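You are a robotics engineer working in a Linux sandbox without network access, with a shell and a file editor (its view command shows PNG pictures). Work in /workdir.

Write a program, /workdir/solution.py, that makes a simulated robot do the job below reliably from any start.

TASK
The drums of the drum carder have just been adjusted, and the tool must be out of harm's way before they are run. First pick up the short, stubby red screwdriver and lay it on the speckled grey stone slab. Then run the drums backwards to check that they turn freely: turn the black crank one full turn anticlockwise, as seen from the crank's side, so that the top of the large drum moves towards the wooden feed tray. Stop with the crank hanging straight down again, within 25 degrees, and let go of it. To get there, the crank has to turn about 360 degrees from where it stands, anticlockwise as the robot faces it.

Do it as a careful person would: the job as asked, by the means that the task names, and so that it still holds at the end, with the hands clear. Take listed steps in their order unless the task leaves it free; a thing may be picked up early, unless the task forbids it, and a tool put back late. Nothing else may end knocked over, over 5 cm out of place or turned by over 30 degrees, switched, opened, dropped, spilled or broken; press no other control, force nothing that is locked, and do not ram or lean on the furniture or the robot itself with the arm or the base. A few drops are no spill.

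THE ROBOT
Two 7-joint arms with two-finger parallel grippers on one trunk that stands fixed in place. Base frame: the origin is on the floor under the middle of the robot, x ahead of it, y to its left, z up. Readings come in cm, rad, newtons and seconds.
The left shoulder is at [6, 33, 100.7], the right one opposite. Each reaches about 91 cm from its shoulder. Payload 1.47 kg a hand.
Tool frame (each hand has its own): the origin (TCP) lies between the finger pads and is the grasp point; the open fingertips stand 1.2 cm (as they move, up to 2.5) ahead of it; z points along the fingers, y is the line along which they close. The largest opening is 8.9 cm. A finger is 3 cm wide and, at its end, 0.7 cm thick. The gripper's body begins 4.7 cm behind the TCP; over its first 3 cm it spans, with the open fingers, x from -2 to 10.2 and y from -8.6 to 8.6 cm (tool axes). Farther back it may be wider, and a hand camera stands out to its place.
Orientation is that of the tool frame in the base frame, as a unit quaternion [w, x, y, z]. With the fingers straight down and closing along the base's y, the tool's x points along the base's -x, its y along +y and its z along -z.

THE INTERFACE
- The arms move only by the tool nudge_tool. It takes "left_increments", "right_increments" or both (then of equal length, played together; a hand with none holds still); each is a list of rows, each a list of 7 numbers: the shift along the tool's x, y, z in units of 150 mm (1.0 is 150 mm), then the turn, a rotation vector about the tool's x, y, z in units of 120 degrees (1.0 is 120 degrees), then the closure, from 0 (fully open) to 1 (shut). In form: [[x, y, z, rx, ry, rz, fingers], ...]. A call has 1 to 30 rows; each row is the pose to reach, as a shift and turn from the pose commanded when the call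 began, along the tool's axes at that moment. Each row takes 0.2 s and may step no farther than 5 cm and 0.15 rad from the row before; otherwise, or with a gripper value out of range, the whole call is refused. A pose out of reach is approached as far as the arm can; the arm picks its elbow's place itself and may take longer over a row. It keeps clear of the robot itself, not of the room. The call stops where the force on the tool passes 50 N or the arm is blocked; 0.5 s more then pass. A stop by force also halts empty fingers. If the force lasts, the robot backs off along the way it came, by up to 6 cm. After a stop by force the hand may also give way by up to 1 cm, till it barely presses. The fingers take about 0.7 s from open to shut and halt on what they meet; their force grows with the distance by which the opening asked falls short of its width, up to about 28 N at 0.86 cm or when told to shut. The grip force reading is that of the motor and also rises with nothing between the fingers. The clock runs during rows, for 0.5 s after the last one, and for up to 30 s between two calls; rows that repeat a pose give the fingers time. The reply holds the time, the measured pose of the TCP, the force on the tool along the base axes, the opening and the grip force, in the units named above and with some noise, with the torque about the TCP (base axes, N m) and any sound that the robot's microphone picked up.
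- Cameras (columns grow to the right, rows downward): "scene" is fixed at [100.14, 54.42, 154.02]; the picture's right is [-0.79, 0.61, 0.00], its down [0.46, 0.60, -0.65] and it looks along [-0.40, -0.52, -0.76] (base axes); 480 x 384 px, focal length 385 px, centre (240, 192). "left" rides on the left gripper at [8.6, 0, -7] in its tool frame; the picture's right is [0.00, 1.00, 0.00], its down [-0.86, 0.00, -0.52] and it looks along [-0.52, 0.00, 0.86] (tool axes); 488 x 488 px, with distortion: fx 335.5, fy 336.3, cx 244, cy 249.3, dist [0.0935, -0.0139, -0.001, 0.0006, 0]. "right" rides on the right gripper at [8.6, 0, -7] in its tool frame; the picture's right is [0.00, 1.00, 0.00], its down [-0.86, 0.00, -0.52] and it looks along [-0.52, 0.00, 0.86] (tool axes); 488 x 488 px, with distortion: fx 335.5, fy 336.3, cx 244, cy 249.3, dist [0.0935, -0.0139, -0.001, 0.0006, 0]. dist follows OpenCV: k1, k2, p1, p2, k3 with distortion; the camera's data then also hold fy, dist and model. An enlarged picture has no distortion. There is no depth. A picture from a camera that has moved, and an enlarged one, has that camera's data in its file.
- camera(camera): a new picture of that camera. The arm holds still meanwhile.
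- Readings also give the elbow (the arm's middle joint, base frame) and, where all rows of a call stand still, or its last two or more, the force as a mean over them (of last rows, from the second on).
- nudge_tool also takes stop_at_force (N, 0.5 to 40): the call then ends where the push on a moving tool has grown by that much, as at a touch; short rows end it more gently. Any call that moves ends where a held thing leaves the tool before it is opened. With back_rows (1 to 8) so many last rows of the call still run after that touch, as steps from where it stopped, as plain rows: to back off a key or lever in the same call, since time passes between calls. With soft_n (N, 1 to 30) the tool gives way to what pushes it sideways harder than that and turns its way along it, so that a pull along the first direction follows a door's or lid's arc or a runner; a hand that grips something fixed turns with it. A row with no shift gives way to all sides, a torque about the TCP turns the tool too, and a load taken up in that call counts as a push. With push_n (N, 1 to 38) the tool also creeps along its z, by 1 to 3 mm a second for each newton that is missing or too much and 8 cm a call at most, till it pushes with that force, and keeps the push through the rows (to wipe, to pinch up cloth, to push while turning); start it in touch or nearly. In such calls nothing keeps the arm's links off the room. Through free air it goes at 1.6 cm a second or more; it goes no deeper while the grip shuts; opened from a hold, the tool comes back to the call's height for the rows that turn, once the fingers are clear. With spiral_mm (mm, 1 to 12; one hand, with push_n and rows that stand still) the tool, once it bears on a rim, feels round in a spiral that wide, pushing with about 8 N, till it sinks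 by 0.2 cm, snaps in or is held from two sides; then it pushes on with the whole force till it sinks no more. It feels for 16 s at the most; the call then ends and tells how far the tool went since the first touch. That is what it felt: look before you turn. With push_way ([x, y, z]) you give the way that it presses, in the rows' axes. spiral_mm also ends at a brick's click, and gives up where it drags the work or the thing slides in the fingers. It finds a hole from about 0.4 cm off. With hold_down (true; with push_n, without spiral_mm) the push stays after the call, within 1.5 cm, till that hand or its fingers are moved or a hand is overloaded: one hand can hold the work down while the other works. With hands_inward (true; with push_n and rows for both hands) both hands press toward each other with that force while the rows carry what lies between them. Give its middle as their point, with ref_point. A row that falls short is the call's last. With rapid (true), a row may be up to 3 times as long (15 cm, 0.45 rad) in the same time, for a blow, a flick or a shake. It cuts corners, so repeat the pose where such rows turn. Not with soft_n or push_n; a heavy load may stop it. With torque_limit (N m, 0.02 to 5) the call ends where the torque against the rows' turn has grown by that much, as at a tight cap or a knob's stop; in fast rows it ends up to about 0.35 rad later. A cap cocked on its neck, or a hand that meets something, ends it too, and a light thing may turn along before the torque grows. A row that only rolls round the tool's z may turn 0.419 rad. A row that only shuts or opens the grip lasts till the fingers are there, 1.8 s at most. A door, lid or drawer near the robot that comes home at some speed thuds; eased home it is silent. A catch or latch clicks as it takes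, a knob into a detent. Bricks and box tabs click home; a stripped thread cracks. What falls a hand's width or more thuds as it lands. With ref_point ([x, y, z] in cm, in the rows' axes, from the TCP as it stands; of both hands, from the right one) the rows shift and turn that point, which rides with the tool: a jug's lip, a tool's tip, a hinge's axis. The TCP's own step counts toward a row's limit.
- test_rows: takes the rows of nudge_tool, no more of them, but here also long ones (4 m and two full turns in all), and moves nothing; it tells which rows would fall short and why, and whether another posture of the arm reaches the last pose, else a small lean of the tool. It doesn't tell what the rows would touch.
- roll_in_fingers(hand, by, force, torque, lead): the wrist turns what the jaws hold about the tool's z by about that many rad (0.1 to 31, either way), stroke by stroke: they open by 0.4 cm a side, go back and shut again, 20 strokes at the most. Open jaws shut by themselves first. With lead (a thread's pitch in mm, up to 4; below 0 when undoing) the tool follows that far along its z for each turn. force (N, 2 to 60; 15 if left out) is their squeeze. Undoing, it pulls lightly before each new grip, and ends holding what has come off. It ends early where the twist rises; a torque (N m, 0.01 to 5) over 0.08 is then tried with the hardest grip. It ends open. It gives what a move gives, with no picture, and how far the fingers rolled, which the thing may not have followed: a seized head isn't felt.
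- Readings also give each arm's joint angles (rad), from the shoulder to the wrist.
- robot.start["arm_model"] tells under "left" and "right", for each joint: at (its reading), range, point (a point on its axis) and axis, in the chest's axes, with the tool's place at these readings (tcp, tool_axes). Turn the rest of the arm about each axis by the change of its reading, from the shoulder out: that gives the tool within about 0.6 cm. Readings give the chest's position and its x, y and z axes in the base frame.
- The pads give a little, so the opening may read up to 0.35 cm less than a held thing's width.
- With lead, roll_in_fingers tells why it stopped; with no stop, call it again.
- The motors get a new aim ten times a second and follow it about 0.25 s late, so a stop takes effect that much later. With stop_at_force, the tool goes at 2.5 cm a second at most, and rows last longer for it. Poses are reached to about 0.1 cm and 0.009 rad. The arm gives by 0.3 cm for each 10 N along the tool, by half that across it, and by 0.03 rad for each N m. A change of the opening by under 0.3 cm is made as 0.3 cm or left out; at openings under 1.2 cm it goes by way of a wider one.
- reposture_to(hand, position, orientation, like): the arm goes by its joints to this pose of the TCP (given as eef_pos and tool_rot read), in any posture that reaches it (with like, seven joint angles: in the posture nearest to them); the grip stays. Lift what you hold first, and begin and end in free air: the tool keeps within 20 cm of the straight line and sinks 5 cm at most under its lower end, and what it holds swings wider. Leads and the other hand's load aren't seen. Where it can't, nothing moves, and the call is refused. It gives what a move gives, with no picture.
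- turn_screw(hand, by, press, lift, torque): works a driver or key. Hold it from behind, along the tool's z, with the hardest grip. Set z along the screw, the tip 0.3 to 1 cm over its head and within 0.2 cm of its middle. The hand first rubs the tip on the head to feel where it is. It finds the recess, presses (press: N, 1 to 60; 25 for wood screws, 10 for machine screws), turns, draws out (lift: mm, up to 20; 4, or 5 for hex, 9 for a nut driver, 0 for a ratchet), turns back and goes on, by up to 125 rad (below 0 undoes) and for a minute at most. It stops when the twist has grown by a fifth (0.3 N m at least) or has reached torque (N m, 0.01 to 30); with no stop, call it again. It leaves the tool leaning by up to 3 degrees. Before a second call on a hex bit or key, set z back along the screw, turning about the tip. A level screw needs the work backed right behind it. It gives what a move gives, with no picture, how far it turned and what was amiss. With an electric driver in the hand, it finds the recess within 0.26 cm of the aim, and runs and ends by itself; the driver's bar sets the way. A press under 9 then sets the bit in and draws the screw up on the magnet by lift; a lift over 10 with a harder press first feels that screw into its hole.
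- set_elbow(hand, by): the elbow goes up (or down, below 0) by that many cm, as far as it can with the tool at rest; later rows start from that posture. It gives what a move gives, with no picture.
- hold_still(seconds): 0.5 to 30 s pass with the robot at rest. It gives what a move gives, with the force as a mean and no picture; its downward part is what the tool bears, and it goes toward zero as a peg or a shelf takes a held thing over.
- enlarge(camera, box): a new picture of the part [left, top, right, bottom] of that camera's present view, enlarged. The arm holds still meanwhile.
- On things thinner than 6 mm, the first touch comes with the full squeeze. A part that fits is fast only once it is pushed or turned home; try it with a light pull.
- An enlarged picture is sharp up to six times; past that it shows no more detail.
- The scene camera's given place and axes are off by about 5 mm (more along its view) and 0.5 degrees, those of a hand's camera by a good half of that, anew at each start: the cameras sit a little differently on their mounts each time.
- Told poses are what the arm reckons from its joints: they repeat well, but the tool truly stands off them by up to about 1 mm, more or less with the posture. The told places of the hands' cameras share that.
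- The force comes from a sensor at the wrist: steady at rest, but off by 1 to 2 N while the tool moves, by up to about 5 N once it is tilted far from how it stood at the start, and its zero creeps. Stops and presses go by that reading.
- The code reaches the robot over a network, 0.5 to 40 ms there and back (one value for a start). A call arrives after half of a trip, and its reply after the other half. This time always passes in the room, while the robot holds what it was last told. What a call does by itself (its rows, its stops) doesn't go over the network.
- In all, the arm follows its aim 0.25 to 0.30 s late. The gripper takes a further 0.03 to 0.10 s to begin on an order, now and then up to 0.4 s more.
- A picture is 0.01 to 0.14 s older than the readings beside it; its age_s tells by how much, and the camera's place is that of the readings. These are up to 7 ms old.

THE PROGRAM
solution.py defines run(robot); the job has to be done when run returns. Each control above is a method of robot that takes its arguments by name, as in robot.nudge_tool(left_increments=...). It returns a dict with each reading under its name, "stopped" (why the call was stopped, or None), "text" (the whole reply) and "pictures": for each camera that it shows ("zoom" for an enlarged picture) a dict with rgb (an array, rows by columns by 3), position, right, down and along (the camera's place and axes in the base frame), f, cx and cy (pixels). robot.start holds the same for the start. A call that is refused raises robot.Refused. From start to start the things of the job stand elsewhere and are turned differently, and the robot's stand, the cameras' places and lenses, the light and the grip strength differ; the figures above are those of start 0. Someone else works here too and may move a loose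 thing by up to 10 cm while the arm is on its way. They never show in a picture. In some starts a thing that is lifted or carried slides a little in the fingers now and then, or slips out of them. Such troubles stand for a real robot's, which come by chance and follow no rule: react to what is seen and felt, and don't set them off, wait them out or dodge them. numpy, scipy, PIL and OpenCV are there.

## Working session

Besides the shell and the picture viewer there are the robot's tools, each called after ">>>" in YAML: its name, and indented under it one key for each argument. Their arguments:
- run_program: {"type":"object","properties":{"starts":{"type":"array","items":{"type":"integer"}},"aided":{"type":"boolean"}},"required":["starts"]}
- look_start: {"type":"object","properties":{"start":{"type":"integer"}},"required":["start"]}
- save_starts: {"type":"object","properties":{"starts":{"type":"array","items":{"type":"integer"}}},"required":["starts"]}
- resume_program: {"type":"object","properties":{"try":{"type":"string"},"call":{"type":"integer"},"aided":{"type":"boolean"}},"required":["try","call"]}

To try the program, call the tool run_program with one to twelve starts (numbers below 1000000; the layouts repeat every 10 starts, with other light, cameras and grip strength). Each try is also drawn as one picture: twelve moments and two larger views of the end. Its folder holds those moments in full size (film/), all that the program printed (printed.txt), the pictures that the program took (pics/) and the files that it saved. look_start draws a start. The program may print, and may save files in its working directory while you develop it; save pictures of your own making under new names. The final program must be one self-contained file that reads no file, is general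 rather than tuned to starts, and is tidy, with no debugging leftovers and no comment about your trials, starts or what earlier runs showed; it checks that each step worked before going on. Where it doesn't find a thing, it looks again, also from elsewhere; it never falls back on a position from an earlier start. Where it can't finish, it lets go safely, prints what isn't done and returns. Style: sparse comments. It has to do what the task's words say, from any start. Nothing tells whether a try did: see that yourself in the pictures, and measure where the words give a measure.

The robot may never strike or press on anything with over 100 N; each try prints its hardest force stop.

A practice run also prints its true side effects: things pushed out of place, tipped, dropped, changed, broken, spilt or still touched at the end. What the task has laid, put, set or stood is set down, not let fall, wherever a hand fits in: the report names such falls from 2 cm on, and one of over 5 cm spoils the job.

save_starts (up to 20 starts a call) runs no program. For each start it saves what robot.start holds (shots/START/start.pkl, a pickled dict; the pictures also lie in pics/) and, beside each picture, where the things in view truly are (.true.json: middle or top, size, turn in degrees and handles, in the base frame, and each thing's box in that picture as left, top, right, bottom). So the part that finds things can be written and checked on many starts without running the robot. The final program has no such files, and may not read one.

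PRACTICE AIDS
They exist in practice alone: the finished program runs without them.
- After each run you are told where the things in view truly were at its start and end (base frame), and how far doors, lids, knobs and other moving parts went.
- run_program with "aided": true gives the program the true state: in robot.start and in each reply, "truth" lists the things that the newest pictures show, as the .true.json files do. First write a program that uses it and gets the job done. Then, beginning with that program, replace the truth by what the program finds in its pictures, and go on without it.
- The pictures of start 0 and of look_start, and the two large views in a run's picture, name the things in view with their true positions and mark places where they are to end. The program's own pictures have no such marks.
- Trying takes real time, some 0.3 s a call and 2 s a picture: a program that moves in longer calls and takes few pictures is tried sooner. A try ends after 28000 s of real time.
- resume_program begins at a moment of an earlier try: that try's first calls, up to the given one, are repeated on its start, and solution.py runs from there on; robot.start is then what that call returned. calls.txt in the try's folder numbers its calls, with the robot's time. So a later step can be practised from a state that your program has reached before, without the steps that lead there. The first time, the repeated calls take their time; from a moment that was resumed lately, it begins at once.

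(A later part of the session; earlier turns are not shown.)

```bash
cd /workdir && python3 summ.py 021; cat runs/021_start305/log.txt | cut -c1-200; cat runs/021_start305/printed.txt
```

```text
021_start300 @15.43 23.29 5.93 y315.0 G[-4.4 w1.7 s1 -2.8 [36. 8. 0.] hold 0.52 sc 5.93] pick lay_ crank 0.17 crank 6.45 
021_start301 @15.4 23.3 5.93 y315.1 G[-4.4 w1.7 s1 -3.1 [19. 5. 0.] hold 0.95 sc 6.40] pick:F @21. 23.58 5.93 y314.4 G[-4.4 w1.7 s1 -2.9 [30. 3. 0.] hold 0.74 sc 6.04] pick lay_ crank 0.18 crank 6.46 
021_start302 @15.41 23.29 5.93 y315.3 G[-4.4 w1.7 s1 -3.2 [19. 5. 0.] hold 0.90 sc 6.40] pick lay_ crank 0.17 crank 6.46 
021_start303 @15.43 23.29 5.93 y315.5 G[-4.4 w1.7 s1 -2.9 [29. 7. -0.] hold 0.63 sc 6.11] pick lay_ crank 0.18 crank 6.45 
021_start304 @15.4 23.3 5.93 y315.4 G[-4.4 w1.7 s1 -2.9 [29. 6. 0.] hold 0.63 sc 6.12] pick lay_ crank 0.18 crank 6.46 
021_start305 @15.44 23.28 5.93 y315.4 G[-4.4 w1.7 s1 -3.2 [19. 5. -0.] hold 0.91 sc 6.40] pick STOP[28.5  the held thing left the too] lay_: Slipped() @14.04 23.8 5.93 y317.2 G[-4.4 w1.7 s1 -3.7 [16. 2. -0.] hold 0.88 sc 6.14] pick lay_: Slipped() @12.91 24. 5.93 y315.1 G[-4.4 w1.7 s1 -3.4 [19. 4. -0.] hold 0.92 sc 5.82] pick STOP[59.0  the held thing left the too] lay_: Slipped() @11.27 23.98 5.93 y314.2 G[-4.4 w1.7 s1 -3.1 [14. 8. 0.] hold 1.12 sc 5.72] pick lay_ crank 0.17 crank 6.44 
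021_start306 @15.43 23.28 5.93 y315.3 G[-4.4 w1.7 s1 -3.1 [20. 5. -0.] hold 0.90 sc 6.40] pick:F @ 9.63 20.4 5.93 y315.2 G[-4.4 w1.3 s1 -3.0 [ 8. 26. 4.] hold 0.85 sc 4.85] pick lay_ crank 0.18 crank 6.45 
021_start307 @15.38 23.3 5.93 y315.2 G[-4.4 w1.7 s1 -3.1 [19. 5. -0.] hold 0.94 sc 6.40] pick lay_ crank 0.18 crank 6.46 
021_start308 @15.39 23.3 5.93 y315.0 G[-4.4 w1.7 s1 -3.2 [19. 5. 0.] hold 0.91 sc 6.40] pick:F @21.31 23.67 5.93 y315.3 G[-4.4 w1.7 s1 -2.9 [30. 3. 0.] hold 0.73 sc 5.99] pick lay_ crank 0.18 crank 6.46 
021_start309 @15.42 23.29 5.93 y315.0 G[-4.4 w1.7 s1 -2.8 [36. 8. 0.] hold 0.53 sc 5.69] pick lay_ crank 0.17 crank 6.44 
best_fit  -> (C[[ 45.92 -15.57  79.96] -45.02], ., 0.96)
slab_middle  -> [52.08 11.74 81.56]
   2.2 l n2 [ 38.59   6.55 118.7 ] err 0.03 w 8.87 F [-0.1, -0.1, 0.1]  q [ 0.8 -0.1 -0.1] 
   7.1 r n4 [ 40.15 -22.99 118.7 ] err 0.09 w 8.87 F [-0.3, 0.1, 0.4]  q [ 1.1 -0.4 -0.6] 
   14.2 l n14 [ 65.72  -0.02 100.96] err 0.12 w 8.87 F [0.4, 1.0, 0.1]  q [0.3 0.3 0.3] 
view 1 left
best_fit  -> (C[[ 45.93 -15.55  79.92] -44.97], ., 0.97)
fit_handle  -> (D[[73.31 -9.99 85.85] own [15.44 23.28  5.93] yaw 315.4 pitch 0.0], 0.18)
plan_grasp  -> G[-4.4 w1.7 s1 -3.2 [19.  5. -0.] hold 0.91 sc 6.40]
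   18.8 l n4 [ 65.71  -0.1  101.05] err 0.11 w 1.64 F [0.1, 0.4, 0.1]  q [0.3 0.3 0.3] 
   20.5 l n5 [70.21 -5.82 94.49] err 0.08 w 1.64 F [-0.2, 0.3, -0.2]  q [0.5 0.8 0. ] 
view 2 left
fit_handle  -> (D[[73.23 -9.88 85.85] own [15.31 23.3   5.93] yaw 315.3 pitch 0.0], 0.08)
   23.2 l n10 [70.4  -6.58 89.78] err 0.03 w 1.64 F [0.2, 0.3, 0.5] 5 q [0.5 0.9 0. ] 
view 3 left
fit_handle  -> (D[[73.26 -9.89 85.85] own [15.33 23.32  5.93] yaw 315.2 pitch 0.0], 0.15)
   24.9 l n5 [70.56 -6.99 87.62] err 0.08 w 1.64 F [0.2, 0.4, 0.4] 5 q [0.5 0.9 0. ] 
view 4 left
fit_handle  -> (D[[73.25 -9.86 85.85] own [15.31 23.33  5.93] yaw 315.2 pitch 0.0], 0.13)
   26.5 l n4 [70.62 -6.99 87.68] err 0.02 w 0.59 F [0.2, 0.4, 0.3]  q [0.5 0.9 0. ] 
pick_up  -> True
   27.7 l n3 [70.44 -6.22 91.59] err 0.07 w 0.65 F [0.0, 0.6, -0.3]  q [0.5 0.9 0. ] 
plan_laying  -> ([49.37 14.64 84.66], #, D[[52.08 11.74 82.89] own [-14.94  23.65   2.97] yaw 315.4 pitch 0.0])
   lift (2, 4)
   28.5 l n19 [49.37 14.64 88.66] err 29.67 w 0.0 F [0.2, 0.4, -0.6]  q [0.5 0.9 0. ] stopped in row 1 (left hand): the held thing left the tool; the commanded pose is now the measured one
   29.9 l n4 [70.31 -5.92 93.06] err 0.03 w 0.0 F [0.1, 0.3, 0.1]  q [0.5 0.9 0. ] 
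lay_on_slab RAISED Slipped()
   31.5 l n4 [70.33 -5.92 93.04] err 0.00 w 1.67 F [0.0, 0.2, 0.2]  q [0.5 0.9 0. ] 
   33.4 l n6 [ 69.84  -4.05 102.85] err 0.05 w 1.67 F [0.0, 0.5, 0.4]  q [0.4 0.8 0.1] 
view 5 left
fit_handle  -> (D[[72.69 -8.63 85.85] own [14.04 23.8   5.93] yaw 317.2 pitch 0.0], 0.08)
plan_grasp  -> G[-4.4 w1.7 s1 -3.7 [16.  2. -0.] hold 0.88 sc 6.14]
   37.0 l n3 [68.88 -4.74 94.43] err 0.09 w 1.67 F [-0.1, -0.5, -0.3]  q [0.5 0.8 0. ] 
view 6 left
fit_handle  -> (D[[72.66 -8.56 85.85] own [13.96 23.83  5.93] yaw 317.0 pitch 0.0], 0.06)
   39.7 l n10 [69.26 -5.24 89.68] err 0.12 w 1.67 F [0.0, 0.2, 0.2] 5 q [0.5 0.8 0. ] 
view 7 left
fit_handle  -> (D[[72.7  -8.61 85.85] own [14.03 23.83  5.93] yaw 316.8 pitch 0.0], 0.15)
   41.4 l n5 [69.5  -5.54 87.5 ] err 0.07 w 1.67 F [0.1, 0.2, 0.0] 5 q [0.5 0.9 0. ] 
view 8 left
fit_handle  -> (D[[72.71 -8.63 85.85] own [14.05 23.82  5.93] yaw 317.1 pitch 0.0], 0.12)
   43.0 l n4 [69.53 -5.48 87.52] err 0.03 w 0.59 F [0.1, 0.3, -0.1]  q [0.5 0.9 0. ] 
pick_up  -> True
   44.0 l n2 [69.21 -4.98 91.44] err 0.06 w 0.0 F [0.2, 0.0, -0.1]  q [0.5 0.8 0. ] 
lay_on_slab RAISED Slipped()
   45.6 l n4 [69.21 -5.03 91.41] err 0.01 w 1.67 F [-0.1, 0.1, -0.1]  q [0.5 0.8 0. ] 
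   47.4 l n6 [ 68.39  -3.77 101.29] err 0.01 w 1.67 F [0.0, 0.2, -0.2]  q [0.5 0.7 0. ] 
view 9 left
fit_handle  -> (D[[72.03 -7.7  85.85] own [12.91 24.    5.93] yaw 315.1 pitch 0.0], 0.08)
plan_grasp  -> G[-4.4 w1.7 s1 -3.4 [19.  4. -0.] hold 0.92 sc 5.82]
   51.0 l n2 [68.68 -3.58 94.47] err 0.06 w 1.67 F [0.5, 0.0, -0.3]  q [0.4 0.7 0.1] 
view 10 left
fit_handle  -> (D[[71.99 -7.71 85.85] own [12.89 23.96  5.93] yaw 315.2 pitch 0.0], 0.07)
   53.6 l n10 [68.97 -4.36 89.75] err 0.10 w 1.67 F [0.1, 0.4, 0.1] 5 q [0.4 0.8 0.1] 
view 11 left
fit_handle  -> (D[[72.01 -7.73 85.85] own [12.92 23.96  5.93] yaw 315.2 pitch 0.0], 0.14)
   55.3 l n5 [69.15 -4.73 87.58] err 0.10 w 1.67 F [0.0, 0.5, 0.2] 5 q [0.5 0.8 0.1] 
view 12 left
fit_handle  -> (D[[72.01 -7.75 85.85] own [12.94 23.95  5.93] yaw 315.2 pitch 0.0], 0.13)
   57.0 l n4 [69.1  -4.74 87.67] err 0.02 w 0.59 F [0.2, 0.3, 0.3]  q [0.5 0.8 0.1] 
pick_up  -> True
   58.2 l n3 [68.82 -4.09 91.63] err 0.09 w 0.65 F [0.2, 0.0, -0.2]  q [0.4 0.8 0.1] 
plan_laying  -> ([49.24 14.75 84.62], #, D[[52.08 11.74 82.89] own [-14.94  23.65   2.97] yaw 314.9 pitch 0.0])
   lift (4, 2)
   59.0 l n19 [49.24 14.75 88.62] err 27.28 w 0.0 F [0.4, 0.2, -0.2]  q [0.4 0.7 0.1] stopped in row 1 (left hand): the held thing left the tool; the commanded pose is now the measured one
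   60.4 l n4 [68.79 -3.86 92.56] err 0.00 w 0.0 F [0.2, 0.4, 0.3]  q [0.4 0.7 0.1] 
lay_on_slab RAISED Slipped()
   62.0 l n4 [68.79 -3.86 92.56] err 0.00 w 1.67 F [0.2, 0.3, 0.1]  q [0.4 0.7 0.1] 
   63.7 l n6 [ 68.09  -2.25 102.41] err 0.05 w 1.67 F [0.3, 0.1, -0.1]  q [0.4 0.7 0.1] 
view 13 left
fit_handle  -> (D[[70.85 -6.55 85.85] own [11.27 23.98  5.93] yaw 314.2 pitch 0.0], 0.07)
plan_grasp  -> G[-4.4 w1.7 s1 -3.1 [14.  8.  0.] hold 1.12 sc 5.72]
   67.6 l n3 [68.6  -2.47 94.49] err 0.05 w 1.67 F [0.1, 0.8, -0.1]  q [0.4 0.8 0.1] 
view 14 left
fit_handle  -> (D[[70.84 -6.56 85.85] own [11.26 23.97  5.93] yaw 314.1 pitch 0.0], 0.10)
   70.3 l n10 [68.51 -3.35 89.77] err 0.12 w 1.67 F [0.4, -0.1, 0.8] 5 q [0.4 0.8 0.1] 
view 15 left
fit_handle  -> (D[[70.85 -6.58 85.85] own [11.29 23.96  5.93] yaw 313.9 pitch 0.0], 0.13)
   72.0 l n5 [68.5  -3.77 87.61] err 0.10 w 1.67 F [0.5, 0.2, 0.1] 5 q [0.4 0.9 0.1] 
view 16 left
fit_handle  -> (D[[70.86 -6.54 85.85] own [11.26 24.    5.93] yaw 314.1 pitch 0.0], 0.13)
   73.6 l n4 [68.54 -3.69 87.57] err 0.01 w 0.59 F [0.5, 0.4, 0.3]  q [0.4 0.9 0.1] 
pick_up  -> True
   74.8 l n2 [68.6  -2.95 91.51] err 0.07 w 0.59 F [0.4, 0.4, -0.4]  q [0.4 0.8 0.1] 
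plan_laying  -> ([49.71 14.53 84.65], #, D[[52.08 11.74 82.89] own [-14.94  23.65   2.97] yaw 314.2 pitch 0.0])
   lift (4, 2)
   78.8 l n17 [49.71 14.53 88.65] err 0.15 w 0.59 F [0.3, 0.2, -0.2]  q [0.2 0.  0.1] 
view 17 left
slab_middle  -> [50.95 11.1  81.52]
   80.6 l n4 [49.71 14.53 85.85] err 0.09 w 0.59 F [-0.2, 0.2, -0.2] 8 q [0.2 0.1 0.1] 
view 18 left
carries  -> True
   82.3 l n4 [49.71 14.53 84.25] err 0.33 w 0.59 F [0.3, 0.4, 0.4] 4 q [0.2 0.1 0.1] stopped in row 4 (left hand): the force on the tool changed by as much as was asked; the commanded pose now lies on
   83.6 l n4 [49.75 14.57 84.57] err 0.00 w 0.59 F [0.1, 0.4, 0.6]  q [0.2 0.1 0.1] 
view 19 left
carries  -> True
   85.3 l n4 [49.75 14.57 84.57] err 0.10 w 1.67 F [0.2, 0.0, -0.1]  q [0.2 0.1 0.1] 
   87.1 l n6 [49.87 16.31 94.39] err 0.11 w 1.67 F [0.4, 0.3, -0.1]  q [ 0.2 -0.1  0.1] 
lay_on_slab  -> [52.08 11.74 82.89]
view 20 left
fit_handle  -> (D[[52.17 11.77 82.85] own [-14.9   23.74   2.93] yaw 314.8 pitch 0.0], 0.08)
slab_middle  -> [50.7  11.69 81.52]
   89.7 l n10 [ 52.   33.  118.7] err 0.13 w 1.67 F [0.3, 0.2, -0.2]  q [-0.  -0.2  0. ] 
   92.7 r n12 [ 46.31 -21.62 113.64] err 0.05 w 8.87 F [-0.5, -0.3, 0.4]  q [ 0.2 -0.3  0.1] 
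   95.7 r n12 [ 40.64 -10.27 108.6 ] err 0.07 w 8.87 F [-0.4, -0.6, 0.5]  q [ 0.5 -0.3  0.2] 
view 21 right
best_fit  -> (C[[ 45.96 -15.58  79.93] -44.90], ., 0.97)
find_crank  -> 0.17
measure_crank  -> 0.17
   97.9 r n4 [ 40.61 -10.21 108.58] err 0.01 w 4.43 F [-0.1, -0.5, 0.3]  q [ 0.5 -0.3  0.2] 
   99.5 r n5 [37.18 -9.38 92.36] err 0.11 w 4.43 F [-0.3, -0.2, 0.7]  q [ 0.5 -0.2  0.3] 
   101.0 r n5 [ 38.83 -11.02  83.67] err 0.13 w 4.43 F [-0.6, -0.3, 0.4]  q [ 0.5 -0.   0.2] 
   102.8 r n6 [ 39.38 -11.57  80.77] err 0.13 w 4.43 F [-0.4, 0.3, 0.9] 8 q [0.4 0.  0.2] 
   104.6 r n4 [ 39.45 -11.5   80.85] err 0.05 w 2.01 F [-1.1, -0.4, 1.1]  q [0.4 0.1 0.2] 
   108.4 r n9 [ 34.65 -16.32  85.04] err 0.07 w 2.01 F [-0.7, 0.4, -1.5] 20 q [ 0.5 -0.3  0.2] 
   112.2 r n9 [ 33.44 -17.54  92.79] err 0.07 w 2.01 F [-2.9, 0.2, -0.7] 20 q [ 0.5 -0.5  0.1] 
   116.0 r n9 [ 36.45 -14.51  99.49] err 0.11 w 2.01 F [-2.0, -2.6, 1.8] 20 q [ 0.5 -0.4  0.1] 
   119.9 r n9 [ 41.93  -9.02 101.21] err 0.12 w 2.01 F [0.3, -2.7, 1.1] 20 q [ 0.5 -0.2  0.2] 
   123.7 r n9 [46.66 -4.27 96.94] err 0.15 w 2.01 F [-1.1, -5.1, 3.5] 20 q [0.5 0.1 0.2] 
   127.5 r n9 [47.87 -3.05 89.19] err 0.11 w 2.01 F [1.0, -3.4, 1.3] 20 q [0.5 0.2 0.2] 
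   131.3 r n9 [44.86 -6.08 82.49] err 0.16 w 2.01 F [1.7, -1.2, 1.4] 20 q [0.5 0.2 0.2] 
   135.1 r n9 [ 39.38 -11.57  80.77] err 0.08 w 2.01 F [0.1, 2.1, -0.6] 20 q [0.5 0.  0.2] 
   136.7 r n4 [ 39.42 -11.51  80.81] err 0.00 w 4.43 F [-0.2, 0.0, 0.9]  q [0.5 0.  0.2] 
   138.7 r n7 [37.22 -9.32 92.4 ] err 0.09 w 4.43 F [-0.2, 0.2, 0.9]  q [ 0.6 -0.2  0.2] 
wind  -> 6.46
   140.3 r n5 [ 39.38 -11.57 108.61] err 0.08 w 4.43 F [-0.4, 0.0, 0.3]  q [ 0.5 -0.3  0.2] 
view 22 right
find_crank  -> 0.16
measure_crank  -> 6.44
   143.3 r n12 [ 45.67 -22.27 113.63] err 0.03 w 4.43 F [-0.3, -0.2, 0.6]  q [ 0.3 -0.3  0.1] 
   146.3 r n12 [ 52.  -33.  118.7] err 0.08 w 4.43 F [-0.1, 0.3, 0.2]  q [ 0.  -0.2 -0. ] 
```

View /workdir/runs/021_start305/film.png

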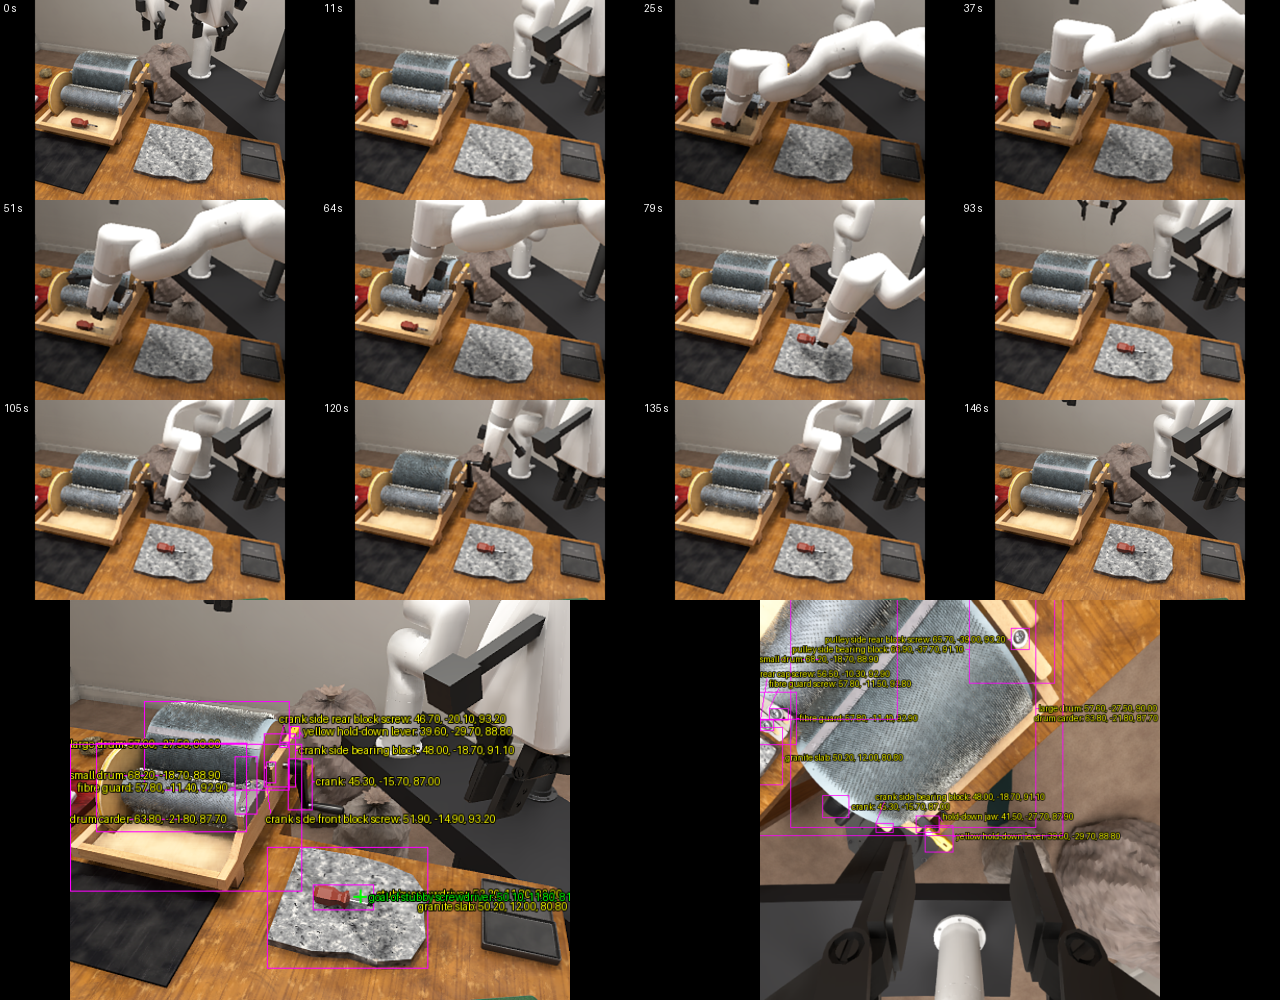

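>>> run_program:
  starts: [410,411,412,413,414,415,416,417,418,419,429,439]

```text
start 410: the program ran to its end; ended at 98 s after 47 calls; force stops 0; side effects: none; picture: runs/022_start410/film.png
truly, at the start (base frame, cm): stubby screwdriver middle [80.3, -9.9, 85.9], turned 135.0 degrees; granite slab middle [72.4, 27.5, 80.8], turned 11.0 degrees; crank middle [52.3, -15.7, 87.0], turned to 0.0 degrees (shut 0.0, open 360.0); crank side rear block screw middle [53.8, -20.1, 93.2], turned to -0.0 degrees (shut 0.0, open 360.0); yellow hold-down lever middle [46.6, -29.7, 88.8], turned to 0.0 degrees (shut 0.0, open 90.0); crank side bearing block middle [55.1, -18.7, 91.1], slid to -0.08 (shut -0.2, open 0.4); hold-down jaw middle [48.6, -27.7, 87.9], slid to -0.01 (shut -0.1, open 0.2); crank side front block screw middle [59.0, -14.9, 93.2], turned to -0.0 degrees (shut 0.0, open 360.0); rear cap screw middle [63.5, -10.3, 92.9], turned to -0.0 degrees (shut 0.0, open 360.0); fibre guard middle [64.8, -11.4, 92.9], slid to 0.0 (shut 0.0, open 0.8); fibre guard screw middle [64.8, -11.5, 92.8], turned to -0.0 degrees (shut 0.0, open 360.0); large drum middle [64.7, -27.5, 90.0], turned to 0.0 degrees (shut 0.0, open 360.0); crank grip middle [47.5, -12.9, 79.8], turned to 0.0 degrees (shut 0.0, open 360.0); front cap screw middle [68.3, -5.4, 92.9], turned to -0.0 degrees (shut 0.0, open 360.0); drum carder middle [70.8, -21.8, 87.7], turned 135.0 degrees; ink pad middle [36.1, 26.9, 80.8], turned 135.0 degrees
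truly, at the end (base frame, cm): stubby screwdriver middle [72.4, 26.8, 82.9], turned 135.0 degrees; granite slab middle [72.4, 27.5, 80.8], turned 11.0 degrees; crank middle [52.3, -15.7, 87.0], turned to -359.3 degrees (shut 0.0, open 360.0); crank side rear block screw middle [53.8, -20.1, 93.2], turned to -0.0 degrees (shut 0.0, open 360.0); yellow hold-down lever middle [46.6, -29.7, 88.8], turned to 0.0 degrees (shut 0.0, open 90.0); crank side bearing block middle [55.1, -18.7, 91.1], slid to -0.08 (shut -0.2, open 0.4); hold-down jaw middle [48.6, -27.7, 87.9], slid to -0.01 (shut -0.1, open 0.2); large drum middle [64.7, -27.5, 90.0], turned to -359.3 degrees (shut 0.0, open 360.0); crank side front block screw middle [59.0, -14.9, 93.2], turned to -0.0 degrees (shut 0.0, open 360.0); pulley side bearing block middle [74.0, -37.7, 91.1], slid to 0.01 (shut -0.2, open 0.4); fibre guard middle [64.8, -11.4, 92.9], slid to 0.0 (shut 0.0, open 0.8); fibre guard screw middle [64.8, -11.5, 92.8], turned to -0.0 degrees (shut 0.0, open 360.0); rear cap screw middle [63.5, -10.3, 92.9], turned to -0.0 degrees (shut 0.0, open 360.0); pulley side front block screw middle [77.9, -33.8, 93.2], turned to -0.0 degrees (shut 0.0, open 360.0); sponge middle [51.6, 38.9, 81.6]; drum carder middle [70.8, -21.8, 87.7], turned 135.0 degrees
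truly, parts that move: crank turns from 0 (shut) to 360 (open) degrees: 0 at the start, -359.3 to 0.8 on the way, -359.3 at the end; crank side rear block screw turns from 0 (shut) to 360 (open) degrees: -0 at the start, -0 to -0 on the way, -0 at the end; yellow hold-down lever turns from 0 (shut) to 90 (open) degrees: 0 at the start, 0 to 0 on the way, 0 at the end; crank side bearing block slides from -2 (shut) to 4 (open) mm: -0.8 at the start, -0.8 to -0.8 on the way, -0.8 at the end; hold-down jaw slides from -1 (shut) to 2 (open) mm: -0.1 at the start, -0.1 to -0.1 on the way, -0.1 at the end; crank side front block screw turns from 0 (shut) to 360 (open) degrees: -0 at the start, -0 to -0 on the way, -0 at the end; rear cap screw turns from 0 (shut) to 360 (open) degrees: -0 at the start, -0 to -0 on the way, -0 at the end; fibre guard slides from 0 (shut) to 8 (open) mm: 0 at the start, 0 to 0 on the way, 0 at the end

start 411: the program ran to its end; ended at 98 s after 48 calls; force stops 0; side effects: none; picture: runs/022_start411/film.png
truly, at the start (base frame, cm): stubby screwdriver middle [76.8, 0.7, 85.9], turned 135.0 degrees; granite slab middle [70.2, 39.1, 80.8], turned 76.0 degrees; crank middle [48.7, -5.1, 87.0], turned to 0.0 degrees (shut 0.0, open 360.0); crank side rear block screw middle [50.2, -9.5, 93.2], turned to -0.0 degrees (shut 0.0, open 360.0); crank side bearing block middle [51.6, -8.1, 91.1], slid to -0.08 (shut -0.2, open 0.4); crank side front block screw middle [55.4, -4.3, 93.2], turned to -0.0 degrees (shut 0.0, open 360.0); yellow hold-down lever middle [43.1, -19.1, 88.8], turned to 0.0 degrees (shut 0.0, open 90.0); hold-down jaw middle [45.1, -17.1, 87.9], slid to -0.01 (shut -0.1, open 0.2); rear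 cap screw middle [60.0, 0.4, 92.9], turned to -0.0 degrees (shut 0.0, open 360.0); fibre guard middle [61.3, -0.8, 92.9], slid to 0.0 (shut 0.0, open 0.8); fibre guard screw middle [61.3, -0.9, 92.8], turned to -0.0 degrees (shut 0.0, open 360.0); crank grip middle [44.0, -2.3, 79.8], turned to 0.0 degrees (shut 0.0, open 360.0); large drum middle [61.2, -16.9, 90.0], turned to 0.0 degrees (shut 0.0, open 360.0); front cap screw middle [64.8, 5.2, 92.9], turned to -0.0 degrees (shut 0.0, open 360.0); drum carder middle [67.3, -11.2, 87.7], turned 135.0 degrees; small drum middle [71.8, -8.1, 88.9], turned to 0.0 degrees (shut 0.0, open 360.0)
truly, at the end (base frame, cm): stubby screwdriver middle [70.2, 37.2, 82.9], turned 135.0 degrees; granite slab middle [70.2, 39.1, 80.8], turned 76.0 degrees; crank middle [48.8, -5.1, 87.0], turned to -359.2 degrees (shut 0.0, open 360.0); pulley side rear block screw middle [69.2, -28.4, 93.2], turned to 0.0 degrees (shut 0.0, open 360.0); pulley side bearing block middle [70.4, -27.1, 91.1], slid to 0.01 (shut -0.2, open 0.4); yellow hold-down lever middle [43.1, -19.1, 88.8], turned to 0.0 degrees (shut 0.0, open 90.0); large drum middle [61.2, -16.9, 90.0], turned to -359.2 degrees (shut 0.0, open 360.0); hold-down jaw middle [45.1, -17.1, 87.9], slid to -0.01 (shut -0.1, open 0.2); crank side bearing block middle [51.6, -8.1, 91.1], slid to -0.08 (shut -0.2, open 0.4); crank side front block screw middle [55.4, -4.3, 93.2], turned to 0.0 degrees (shut 0.0, open 360.0); sponge middle [48.1, 49.5, 81.6]; fibre guard middle [61.3, -0.8, 92.9], slid to 0.0 (shut 0.0, open 0.8); ink pad middle [32.5, 37.5, 80.8], turned 135.0 degrees; drum carder middle [67.3, -11.2, 87.7], turned 135.0 degrees; small drum middle [71.8, -8.1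, 88.9], turned to -71.8 degrees (shut 0.0, open 360.0)
truly, parts that move: crank turns from 0 (shut) to 360 (open) degrees: 0 at the start, -359.2 to 0.9 on the way, -359.2 at the end; crank side rear block screw turns from 0 (shut) to 360 (open) degrees: -0 at the start, -0 to -0 on the way, 0 at the end; crank side bearing block slides from -2 (shut) to 4 (open) mm: -0.8 at the start, -0.8 to -0.8 on the way, -0.8 at the end; crank side front block screw turns from 0 (shut) to 360 (open) degrees: -0 at the start, -0 to -0 on the way, 0 at the end; yellow hold-down lever turns from 0 (shut) to 90 (open) degrees: 0 at the start, 0 to 0 on the way, 0 at the end; hold-down jaw slides from -1 (shut) to 2 (open) mm: -0.1 at the start, -0.1 to -0.1 on the way, -0.1 at the end; rear cap screw turns from 0 (shut) to 360 (open) degrees: -0 at the start, -0 to -0 on the way, 0 at the end; fibre guard slides from 0 (shut) to 8 (open) mm: 0 at the start, 0 to 0 on the way, 0 at the end

start 412: the program ran to its end; ended at 132 s after 64 calls; force stops 0; side effects: none; picture: runs/022_start412/film.png
truly, at the start (base frame, cm): stubby screwdriver middle [73.2, -9.9, 85.9], turned 135.0 degrees; granite slab middle [54.6, 14.3, 80.8], turned 3.0 degrees; crank middle [45.2, -15.7, 87.0], turned to 0.0 degrees (shut 0.0, open 360.0); crank side rear block screw middle [46.7, -20.1, 93.2], turned to -0.0 degrees (shut 0.0, open 360.0); crank side bearing block middle [48.0, -18.7, 91.1], slid to -0.08 (shut -0.2, open 0.4); crank side front block screw middle [51.9, -14.9, 93.2], turned to -0.0 degrees (shut 0.0, open 360.0); yellow hold-down lever middle [39.6, -29.7, 88.8], turned to 0.0 degrees (shut 0.0, open 90.0); hold-down jaw middle [41.5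, -27.7, 87.9], slid to -0.01 (shut -0.1, open 0.2); rear cap screw middle [56.5, -10.3, 92.9], turned to -0.0 degrees (shut 0.0, open 360.0); front cap screw middle [61.2, -5.4, 92.9], turned to -0.0 degrees (shut 0.0, open 360.0); fibre guard middle [57.8, -11.4, 92.9], slid to 0.0 (shut 0.0, open 0.8); fibre guard screw middle [57.8, -11.5, 92.8], turned to -0.0 degrees (shut 0.0, open 360.0); crank grip middle [40.5, -12.9, 79.8], turned to 0.0 degrees (shut 0.0, open 360.0); ink pad middle [29.0, 26.9, 80.8], turned 135.0 degrees; large drum middle [57.6, -27.5, 90.0], turned to 0.0 degrees (shut 0.0, open 360.0); drum carder middle [63.8, -21.8, 87.7], turned 135.0 degrees
truly, at the end (base frame, cm): stubby screwdriver middle [54.0, 14.8, 82.9], turned 135.0 degrees; granite slab middle [54.6, 14.3, 80.8], turned 3.0 degrees; crank middle [45.2, -15.7, 87.0], turned to -359.7 degrees (shut 0.0, open 360.0); pulley side rear block screw middle [65.7, -39.0, 93.2], turned to 0.0 degrees (shut 0.0, open 360.0); large drum middle [57.6, -27.5, 90.0], turned to -359.7 degrees (shut 0.0, open 360.0); crank side front block screw middle [51.9, -14.9, 93.2], turned to 0.0 degrees (shut 0.0, open 360.0); crank side bearing block middle [48.0, -18.7, 91.1], slid to -0.08 (shut -0.2, open 0.4); pulley side bearing block middle [66.9, -37.7, 91.1], slid to 0.01 (shut -0.2, open 0.4); pulley side front block screw middle [70.8, -33.8, 93.2], turned to 0.0 degrees (shut 0.0, open 360.0); yellow hold-down lever middle [39.6, -29.7, 88.8], turned to 0.0 degrees (shut 0.0, open 90.0); hold-down jaw middle [41.5, -27.7, 87.9], slid to -0.01 (shut -0.1, open 0.2); fibre guard middle [57.8, -11.4, 92.9], slid to 0.0 (shut 0.0, open 0.8); fibre guard screw middle [57.8, -11.5,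 92.8], turned to 0.0 degrees (shut 0.0, open 360.0); rear cap screw middle [56.5, -10.3, 92.9], turned to 0.0 degrees (shut 0.0, open 360.0); small drum middle [68.2, -18.7, 88.9], turned to -71.9 degrees (shut 0.0, open 360.0); drum carder middle [63.8, -21.8, 87.7], turned 135.0 degrees
truly, parts that move: crank turns from 0 (shut) to 360 (open) degrees: 0 at the start, -359.7 to 0.1 on the way, -359.7 at the end; crank side rear block screw turns from 0 (shut) to 360 (open) degrees: -0 at the start, -0 to -0 on the way, 0 at the end; crank side bearing block slides from -2 (shut) to 4 (open) mm: -0.8 at the start, -0.8 to -0.8 on the way, -0.8 at the end; crank side front block screw turns from 0 (shut) to 360 (open) degrees: -0 at the start, -0 to -0 on the way, 0 at the end; yellow hold-down lever turns from 0 (shut) to 90 (open) degrees: 0 at the start, 0 to 0 on the way, 0 at the end; hold-down jaw slides from -1 (shut) to 2 (open) mm: -0.1 at the start, -0.1 to -0.1 on the way, -0.1 at the end; rear cap screw turns from 0 (shut) to 360 (open) degrees: -0 at the start, -0 to -0 on the way, 0 at the end; front cap screw turns from 0 (shut) to 360 (open) degrees: -0 at the start, -0 to -0 on the way, 0 at the end

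start 413: the program ran to its end; ended at 98 s after 48 calls; force stops 0; side effects: none; picture: runs/022_start413/film.png
truly, at the start (base frame, cm): stubby screwdriver middle [80.3, -2.8, 85.9], turned 135.0 degrees; granite slab middle [59.8, 20.3, 80.8], turned 2.0 degrees; crank middle [52.3, -8.6, 87.0], turned to 0.0 degrees (shut 0.0, open 360.0); crank side rear block screw middle [53.8, -13.0, 93.2], turned to -0.0 degrees (shut 0.0, open 360.0); yellow hold-down lever middle [46.6, -22.7, 88.8], turned to 0.0 degrees (shut 0.0, open 90.0); hold-down jaw middle [48.6, -20.6, 87.9], slid to -0.01 (shut -0.1, open 0.2); crank side bearing block middle [55.1, -11.6, 91.1], slid to -0.08 (shut -0.2, open 0.4); crank side front block screw middle [59.0, -7.8, 93.2], turned to -0.0 degrees (shut 0.0, open 360.0); crank grip middle [47.5, -5.8, 79.8], turned to 0.0 degrees (shut 0.0, open 360.0); rear cap screw middle [63.5, -3.2, 92.9], turned to -0.0 degrees (shut 0.0, open 360.0); fibre guard middle [64.8, -4.3, 92.9], slid to 0.0 (shut 0.0, open 0.8); fibre guard screw middle [64.8, -4.5, 92.8], turned to -0.0 degrees (shut 0.0, open 360.0); large drum middle [64.7, -20.4, 90.0], turned to 0.0 degrees (shut 0.0, open 360.0); ink pad middle [36.1, 34.0, 80.8], turned 135.0 degrees; front cap screw middle [68.3, 1.7, 92.9], turned to -0.0 degrees (shut 0.0, open 360.0); drum carder middle [70.8, -14.7, 87.7], turned 135.0 degrees
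truly, at the end (base frame, cm): stubby screwdriver middle [59.5, 18.5, 82.9], turned 135.0 degrees; granite slab middle [59.8, 20.3, 80.8], turned 2.0 degrees; crank middle [52.3, -8.6, 87.0], turned to -359.1 degrees (shut 0.0, open 360.0); yellow hold-down lever middle [46.6, -22.7, 88.8], turned to 0.0 degrees (shut 0.0, open 90.0); crank side rear block screw middle [53.8, -13.0, 93.2], turned to 0.0 degrees (shut 0.0, open 360.0); hold-down jaw middle [48.6, -20.6, 87.9], slid to -0.01 (shut -0.1, open 0.2); large drum middle [64.7, -20.4, 90.0], turned to -359.1 degrees (shut 0.0, open 360.0); crank side bearing block middle [55.1, -11.6, 91.1], slid to -0.08 (shut -0.2, open 0.4); pulley side bearing block middle [74.0, -30.6, 91.1], slid to 0.01 (shut -0.2, open 0.4); crank side front block screw middle [59.0, -7.8, 93.2], turned to 0.0 degrees (shut 0.0, open 360.0); sponge middle [51.6, 46.0, 81.6]; fibre guard screw middle [64.8, -4.5, 92.8], turned to 0.0 degrees (shut 0.0, open 360.0); fibre guard middle [64.8, -4.3, 92.9], slid to 0.0 (shut 0.0, open 0.8); ink pad middle [36.1, 34.0, 80.8], turned 135.0 degrees; rear cap screw middle [63.5, -3.2, 92.9], turned to 0.0 degrees (shut 0.0, open 360.0); drum carder middle [70.8, -14.7, 87.7], turned 135.0 degrees
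truly, parts that move: crank turns from 0 (shut) to 360 (open) degrees: 0 at the start, -359.1 to 0.6 on the way, -359.1 at the end; crank side rear block screw turns from 0 (shut) to 360 (open) degrees: -0 at the start, -0 to -0 on the way, 0 at the end; yellow hold-down lever turns from 0 (shut) to 90 (open) degrees: 0 at the start, 0 to 0 on the way, 0 at the end; hold-down jaw slides from -1 (shut) to 2 (open) mm: -0.1 at the start, -0.1 to -0.1 on the way, -0.1 at the end; crank side bearing block slides from -2 (shut) to 4 (open) mm: -0.8 at the start, -0.8 to -0.8 on the way, -0.8 at the end; crank side front block screw turns from 0 (shut) to 360 (open) degrees: -0 at the start, -0 to -0 on the way, 0 at the end; crank grip turns from 0 (shut) to 360 (open) degrees: 0 at the start, -359.5 to 0.3 on the way, -359.5 at the end; rear cap screw turns from 0 (shut) to 360 (open) degrees: -0 at the start, -0 to -0 on the way, 0 at the end

start 414: the program ran to its end; ended at 104 s after 49 calls; force stops 0; side effects: none; picture: runs/022_start414/film.png
truly, at the start (base frame, cm): stubby screwdriver middle [80.3, -2.8, 85.9], turned 135.0 degrees; granite slab middle [81.2, 38.9, 80.8], turned 39.0 degrees; crank middle [52.3, -8.6, 87.0], turned to 0.0 degrees (shut 0.0, open 360.0); crank side rear block screw middle [53.8, -13.0, 93.2], turned to -0.0 degrees (shut 0.0, open 360.0); crank side bearing block middle [55.1, -11.6, 91.1], slid to -0.08 (shut -0.2, open 0.4); crank side front block screw middle [59.0, -7.8, 93.2], turned to -0.0 degrees (shut 0.0, open 360.0); hold-down jaw middle [48.6, -20.6, 87.9], slid to -0.01 (shut -0.1, open 0.2); yellow hold-down lever middle [46.6, -22.7, 88.8], turned to 0.0 degrees (shut 0.0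, open 90.0); rear cap screw middle [63.5, -3.2, 92.9], turned to -0.0 degrees (shut 0.0, open 360.0); fibre guard middle [64.8, -4.3, 92.9], slid to 0.0 (shut 0.0, open 0.8); fibre guard screw middle [64.8, -4.5, 92.8], turned to -0.0 degrees (shut 0.0, open 360.0); crank grip middle [47.5, -5.8, 79.8], turned to 0.0 degrees (shut 0.0, open 360.0); large drum middle [64.7, -20.4, 90.0], turned to 0.0 degrees (shut 0.0, open 360.0); front cap screw middle [68.3, 1.7, 92.9], turned to -0.0 degrees (shut 0.0, open 360.0); drum carder middle [70.8, -14.7, 87.7], turned 135.0 degrees; small drum middle [75.3, -11.7, 88.9], turned to 0.0 degrees (shut 0.0, open 360.0)
truly, at the end (base frame, cm): stubby screwdriver middle [80.0, 37.6, 82.9], turned 135.0 degrees; granite slab middle [81.2, 38.9, 80.8], turned 39.0 degrees; crank middle [52.3, -8.6, 87.0], turned to -359.6 degrees (shut 0.0, open 360.0); yellow hold-down lever middle [46.6, -22.7, 88.8], turned to 0.0 degrees (shut 0.0, open 90.0); hold-down jaw middle [48.6, -20.6, 87.9], slid to -0.01 (shut -0.1, open 0.2); large drum middle [64.7, -20.4, 90.0], turned to -359.6 degrees (shut 0.0, open 360.0); crank side bearing block middle [55.1, -11.6, 91.1], slid to -0.08 (shut -0.2, open 0.4); pulley side bearing block middle [74.0, -30.6, 91.1], slid to 0.01 (shut -0.2, open 0.4); sponge middle [51.6, 46.0, 81.6]; fibre guard middle [64.8, -4.3, 92.9], slid to 0.0 (shut 0.0, open 0.8); ink pad middle [36.1, 34.0, 80.8], turned 135.0 degrees; drum carder middle [70.8, -14.7, 87.7], turned 135.0 degrees; small drum middle [75.3, -11.7, 88.9], turned to -71.9 degrees (shut 0.0, open 360.0)
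truly, parts that move: crank turns from 0 (shut) to 360 (open) degrees: 0 at the start, -359.6 to 0.5 on the way, -359.6 at the end; crank side rear block screw turns from 0 (shut) to 360 (open) degrees: -0 at the start, -0 to -0 on the way, -0 at the end; crank side bearing block slides from -2 (shut) to 4 (open) mm: -0.8 at the start, -0.8 to -0.8 on the way, -0.8 at the end; crank side front block screw turns from 0 (shut) to 360 (open) degrees: -0 at the start, -0 to -0 on the way, -0 at the end; hold-down jaw slides from -1 (shut) to 2 (open) mm: -0.1 at the start, -0.1 to -0.1 on the way, -0.1 at the end; yellow hold-down lever turns from 0 (shut) to 90 (open) degrees: 0 at the start, 0 to 0 on the way, 0 at the end; rear cap screw turns from 0 (shut) to 360 (open) degrees: -0 at the start, -0 to -0 on the way, 0 at the end; fibre guard slides from 0 (shut) to 8 (open) mm: 0 at the start, 0 to 0 on the way, 0 at the end

start 415: the program ran to its end; ended at 175 s after 87 calls; force stops 0; side effects: none; picture: runs/022_start415/film.png
truly, at the start (base frame, cm): stubby screwdriver middle [73.2, -9.9, 85.9], turned 135.0 degrees; granite slab middle [50.2, 12.0, 80.8], turned 138.0 degrees; crank middle [45.2, -15.7, 87.0], turned to 0.0 degrees (shut 0.0, open 360.0); crank side rear block screw middle [46.7, -20.1, 93.2], turned to -0.0 degrees (shut 0.0, open 360.0); crank side bearing block middle [48.0, -18.7, 91.1], slid to -0.08 (shut -0.2, open 0.4); yellow hold-down lever middle [39.6, -29.7, 88.8], turned to 0.0 degrees (shut 0.0, open 90.0); hold-down jaw middle [41.5, -27.7, 87.9], slid to -0.01 (shut -0.1, open 0.2); crank side front block screw middle [51.9, -14.9, 93.2], turned to -0.0 degrees (shut 0.0, open 360.0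); large drum middle [57.6, -27.5, 90.0], turned to 0.0 degrees (shut 0.0, open 360.0); rear cap screw middle [56.5, -10.3, 92.9], turned to -0.0 degrees (shut 0.0, open 360.0); fibre guard middle [57.8, -11.4, 92.9], slid to 0.0 (shut 0.0, open 0.8); fibre guard screw middle [57.8, -11.5, 92.8], turned to -0.0 degrees (shut 0.0, open 360.0); front cap screw middle [61.2, -5.4, 92.9], turned to -0.0 degrees (shut 0.0, open 360.0); crank grip middle [40.5, -12.9, 79.8], turned to 0.0 degrees (shut 0.0, open 360.0); drum carder middle [63.8, -21.8, 87.7], turned 135.0 degrees; small drum middle [68.2, -18.7, 88.9], turned to 0.0 degrees (shut 0.0, open 360.0)
truly, at the end (base frame, cm): stubby screwdriver middle [50.7, 11.4, 82.9], turned -102.0 degrees; granite slab middle [50.2, 12.0, 80.8], turned 138.0 degrees; crank middle [45.2, -15.7, 87.0], turned to -359.4 degrees (shut 0.0, open 360.0); crank side rear block screw middle [46.7, -20.1, 93.2], turned to -0.0 degrees (shut 0.0, open 360.0); pulley side rear block screw middle [65.7, -39.0, 93.2], turned to -0.0 degrees (shut 0.0, open 360.0); large drum middle [57.6, -27.5, 90.0], turned to -359.4 degrees (shut 0.0, open 360.0); crank side front block screw middle [51.9, -14.9, 93.2], turned to 0.0 degrees (shut 0.0, open 360.0); crank side bearing block middle [48.0, -18.7, 91.1], slid to -0.08 (shut -0.2, open 0.4); pulley side bearing block middle [66.9, -37.7, 91.1], slid to 0.01 (shut -0.2, open 0.4); pulley side front block screw middle [70.8, -33.8, 93.2], turned to 0.0 degrees (shut 0.0, open 360.0); yellow hold-down lever middle [39.6, -29.7, 88.8], turned to 0.0 degrees (shut 0.0, open 90.0); hold-down jaw middle [41.5, -27.7, 87.9], slid to -0.01 (shut -0.1, open 0.2); fibre guard middle [57.8, -11.4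, 92.9], slid to 0.0 (shut 0.0, open 0.8); fibre guard screw middle [57.8, -11.5, 92.8], turned to -0.0 degrees (shut 0.0, open 360.0); rear cap screw middle [56.5, -10.3, 92.9], turned to -0.0 degrees (shut 0.0, open 360.0); small drum middle [68.2, -18.7, 88.9], turned to -71.9 degrees (shut 0.0, open 360.0)
truly, parts that move: crank turns from 0 (shut) to 360 (open) degrees: 0 at the start, -359.4 to 0.3 on the way, -359.4 at the end; crank side rear block screw turns from 0 (shut) to 360 (open) degrees: -0 at the start, -0 to -0 on the way, -0 at the end; crank side bearing block slides from -2 (shut) to 4 (open) mm: -0.8 at the start, -0.8 to -0.8 on the way, -0.8 at the end; yellow hold-down lever turns from 0 (shut) to 90 (open) degrees: 0 at the start, 0 to 0 on the way, 0 at the end; hold-down jaw slides from -1 (shut) to 2 (open) mm: -0.1 at the start, -0.1 to -0.1 on the way, -0.1 at the end; crank side front block screw turns from 0 (shut) to 360 (open) degrees: -0 at the start, -0 to -0 on the way, 0 at the end; large drum turns from 0 (shut) to 360 (open) degrees: 0 at the start, -359.4 to 0.3 on the way, -359.4 at the end; rear cap screw turns from 0 (shut) to 360 (open) degrees: -0 at the start, -0 to -0 on the way, -0 at the end

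start 416: the program ran to its end; ended at 224 s after 130 calls; force stops 0; side effects: none; picture: runs/022_start416/film.png
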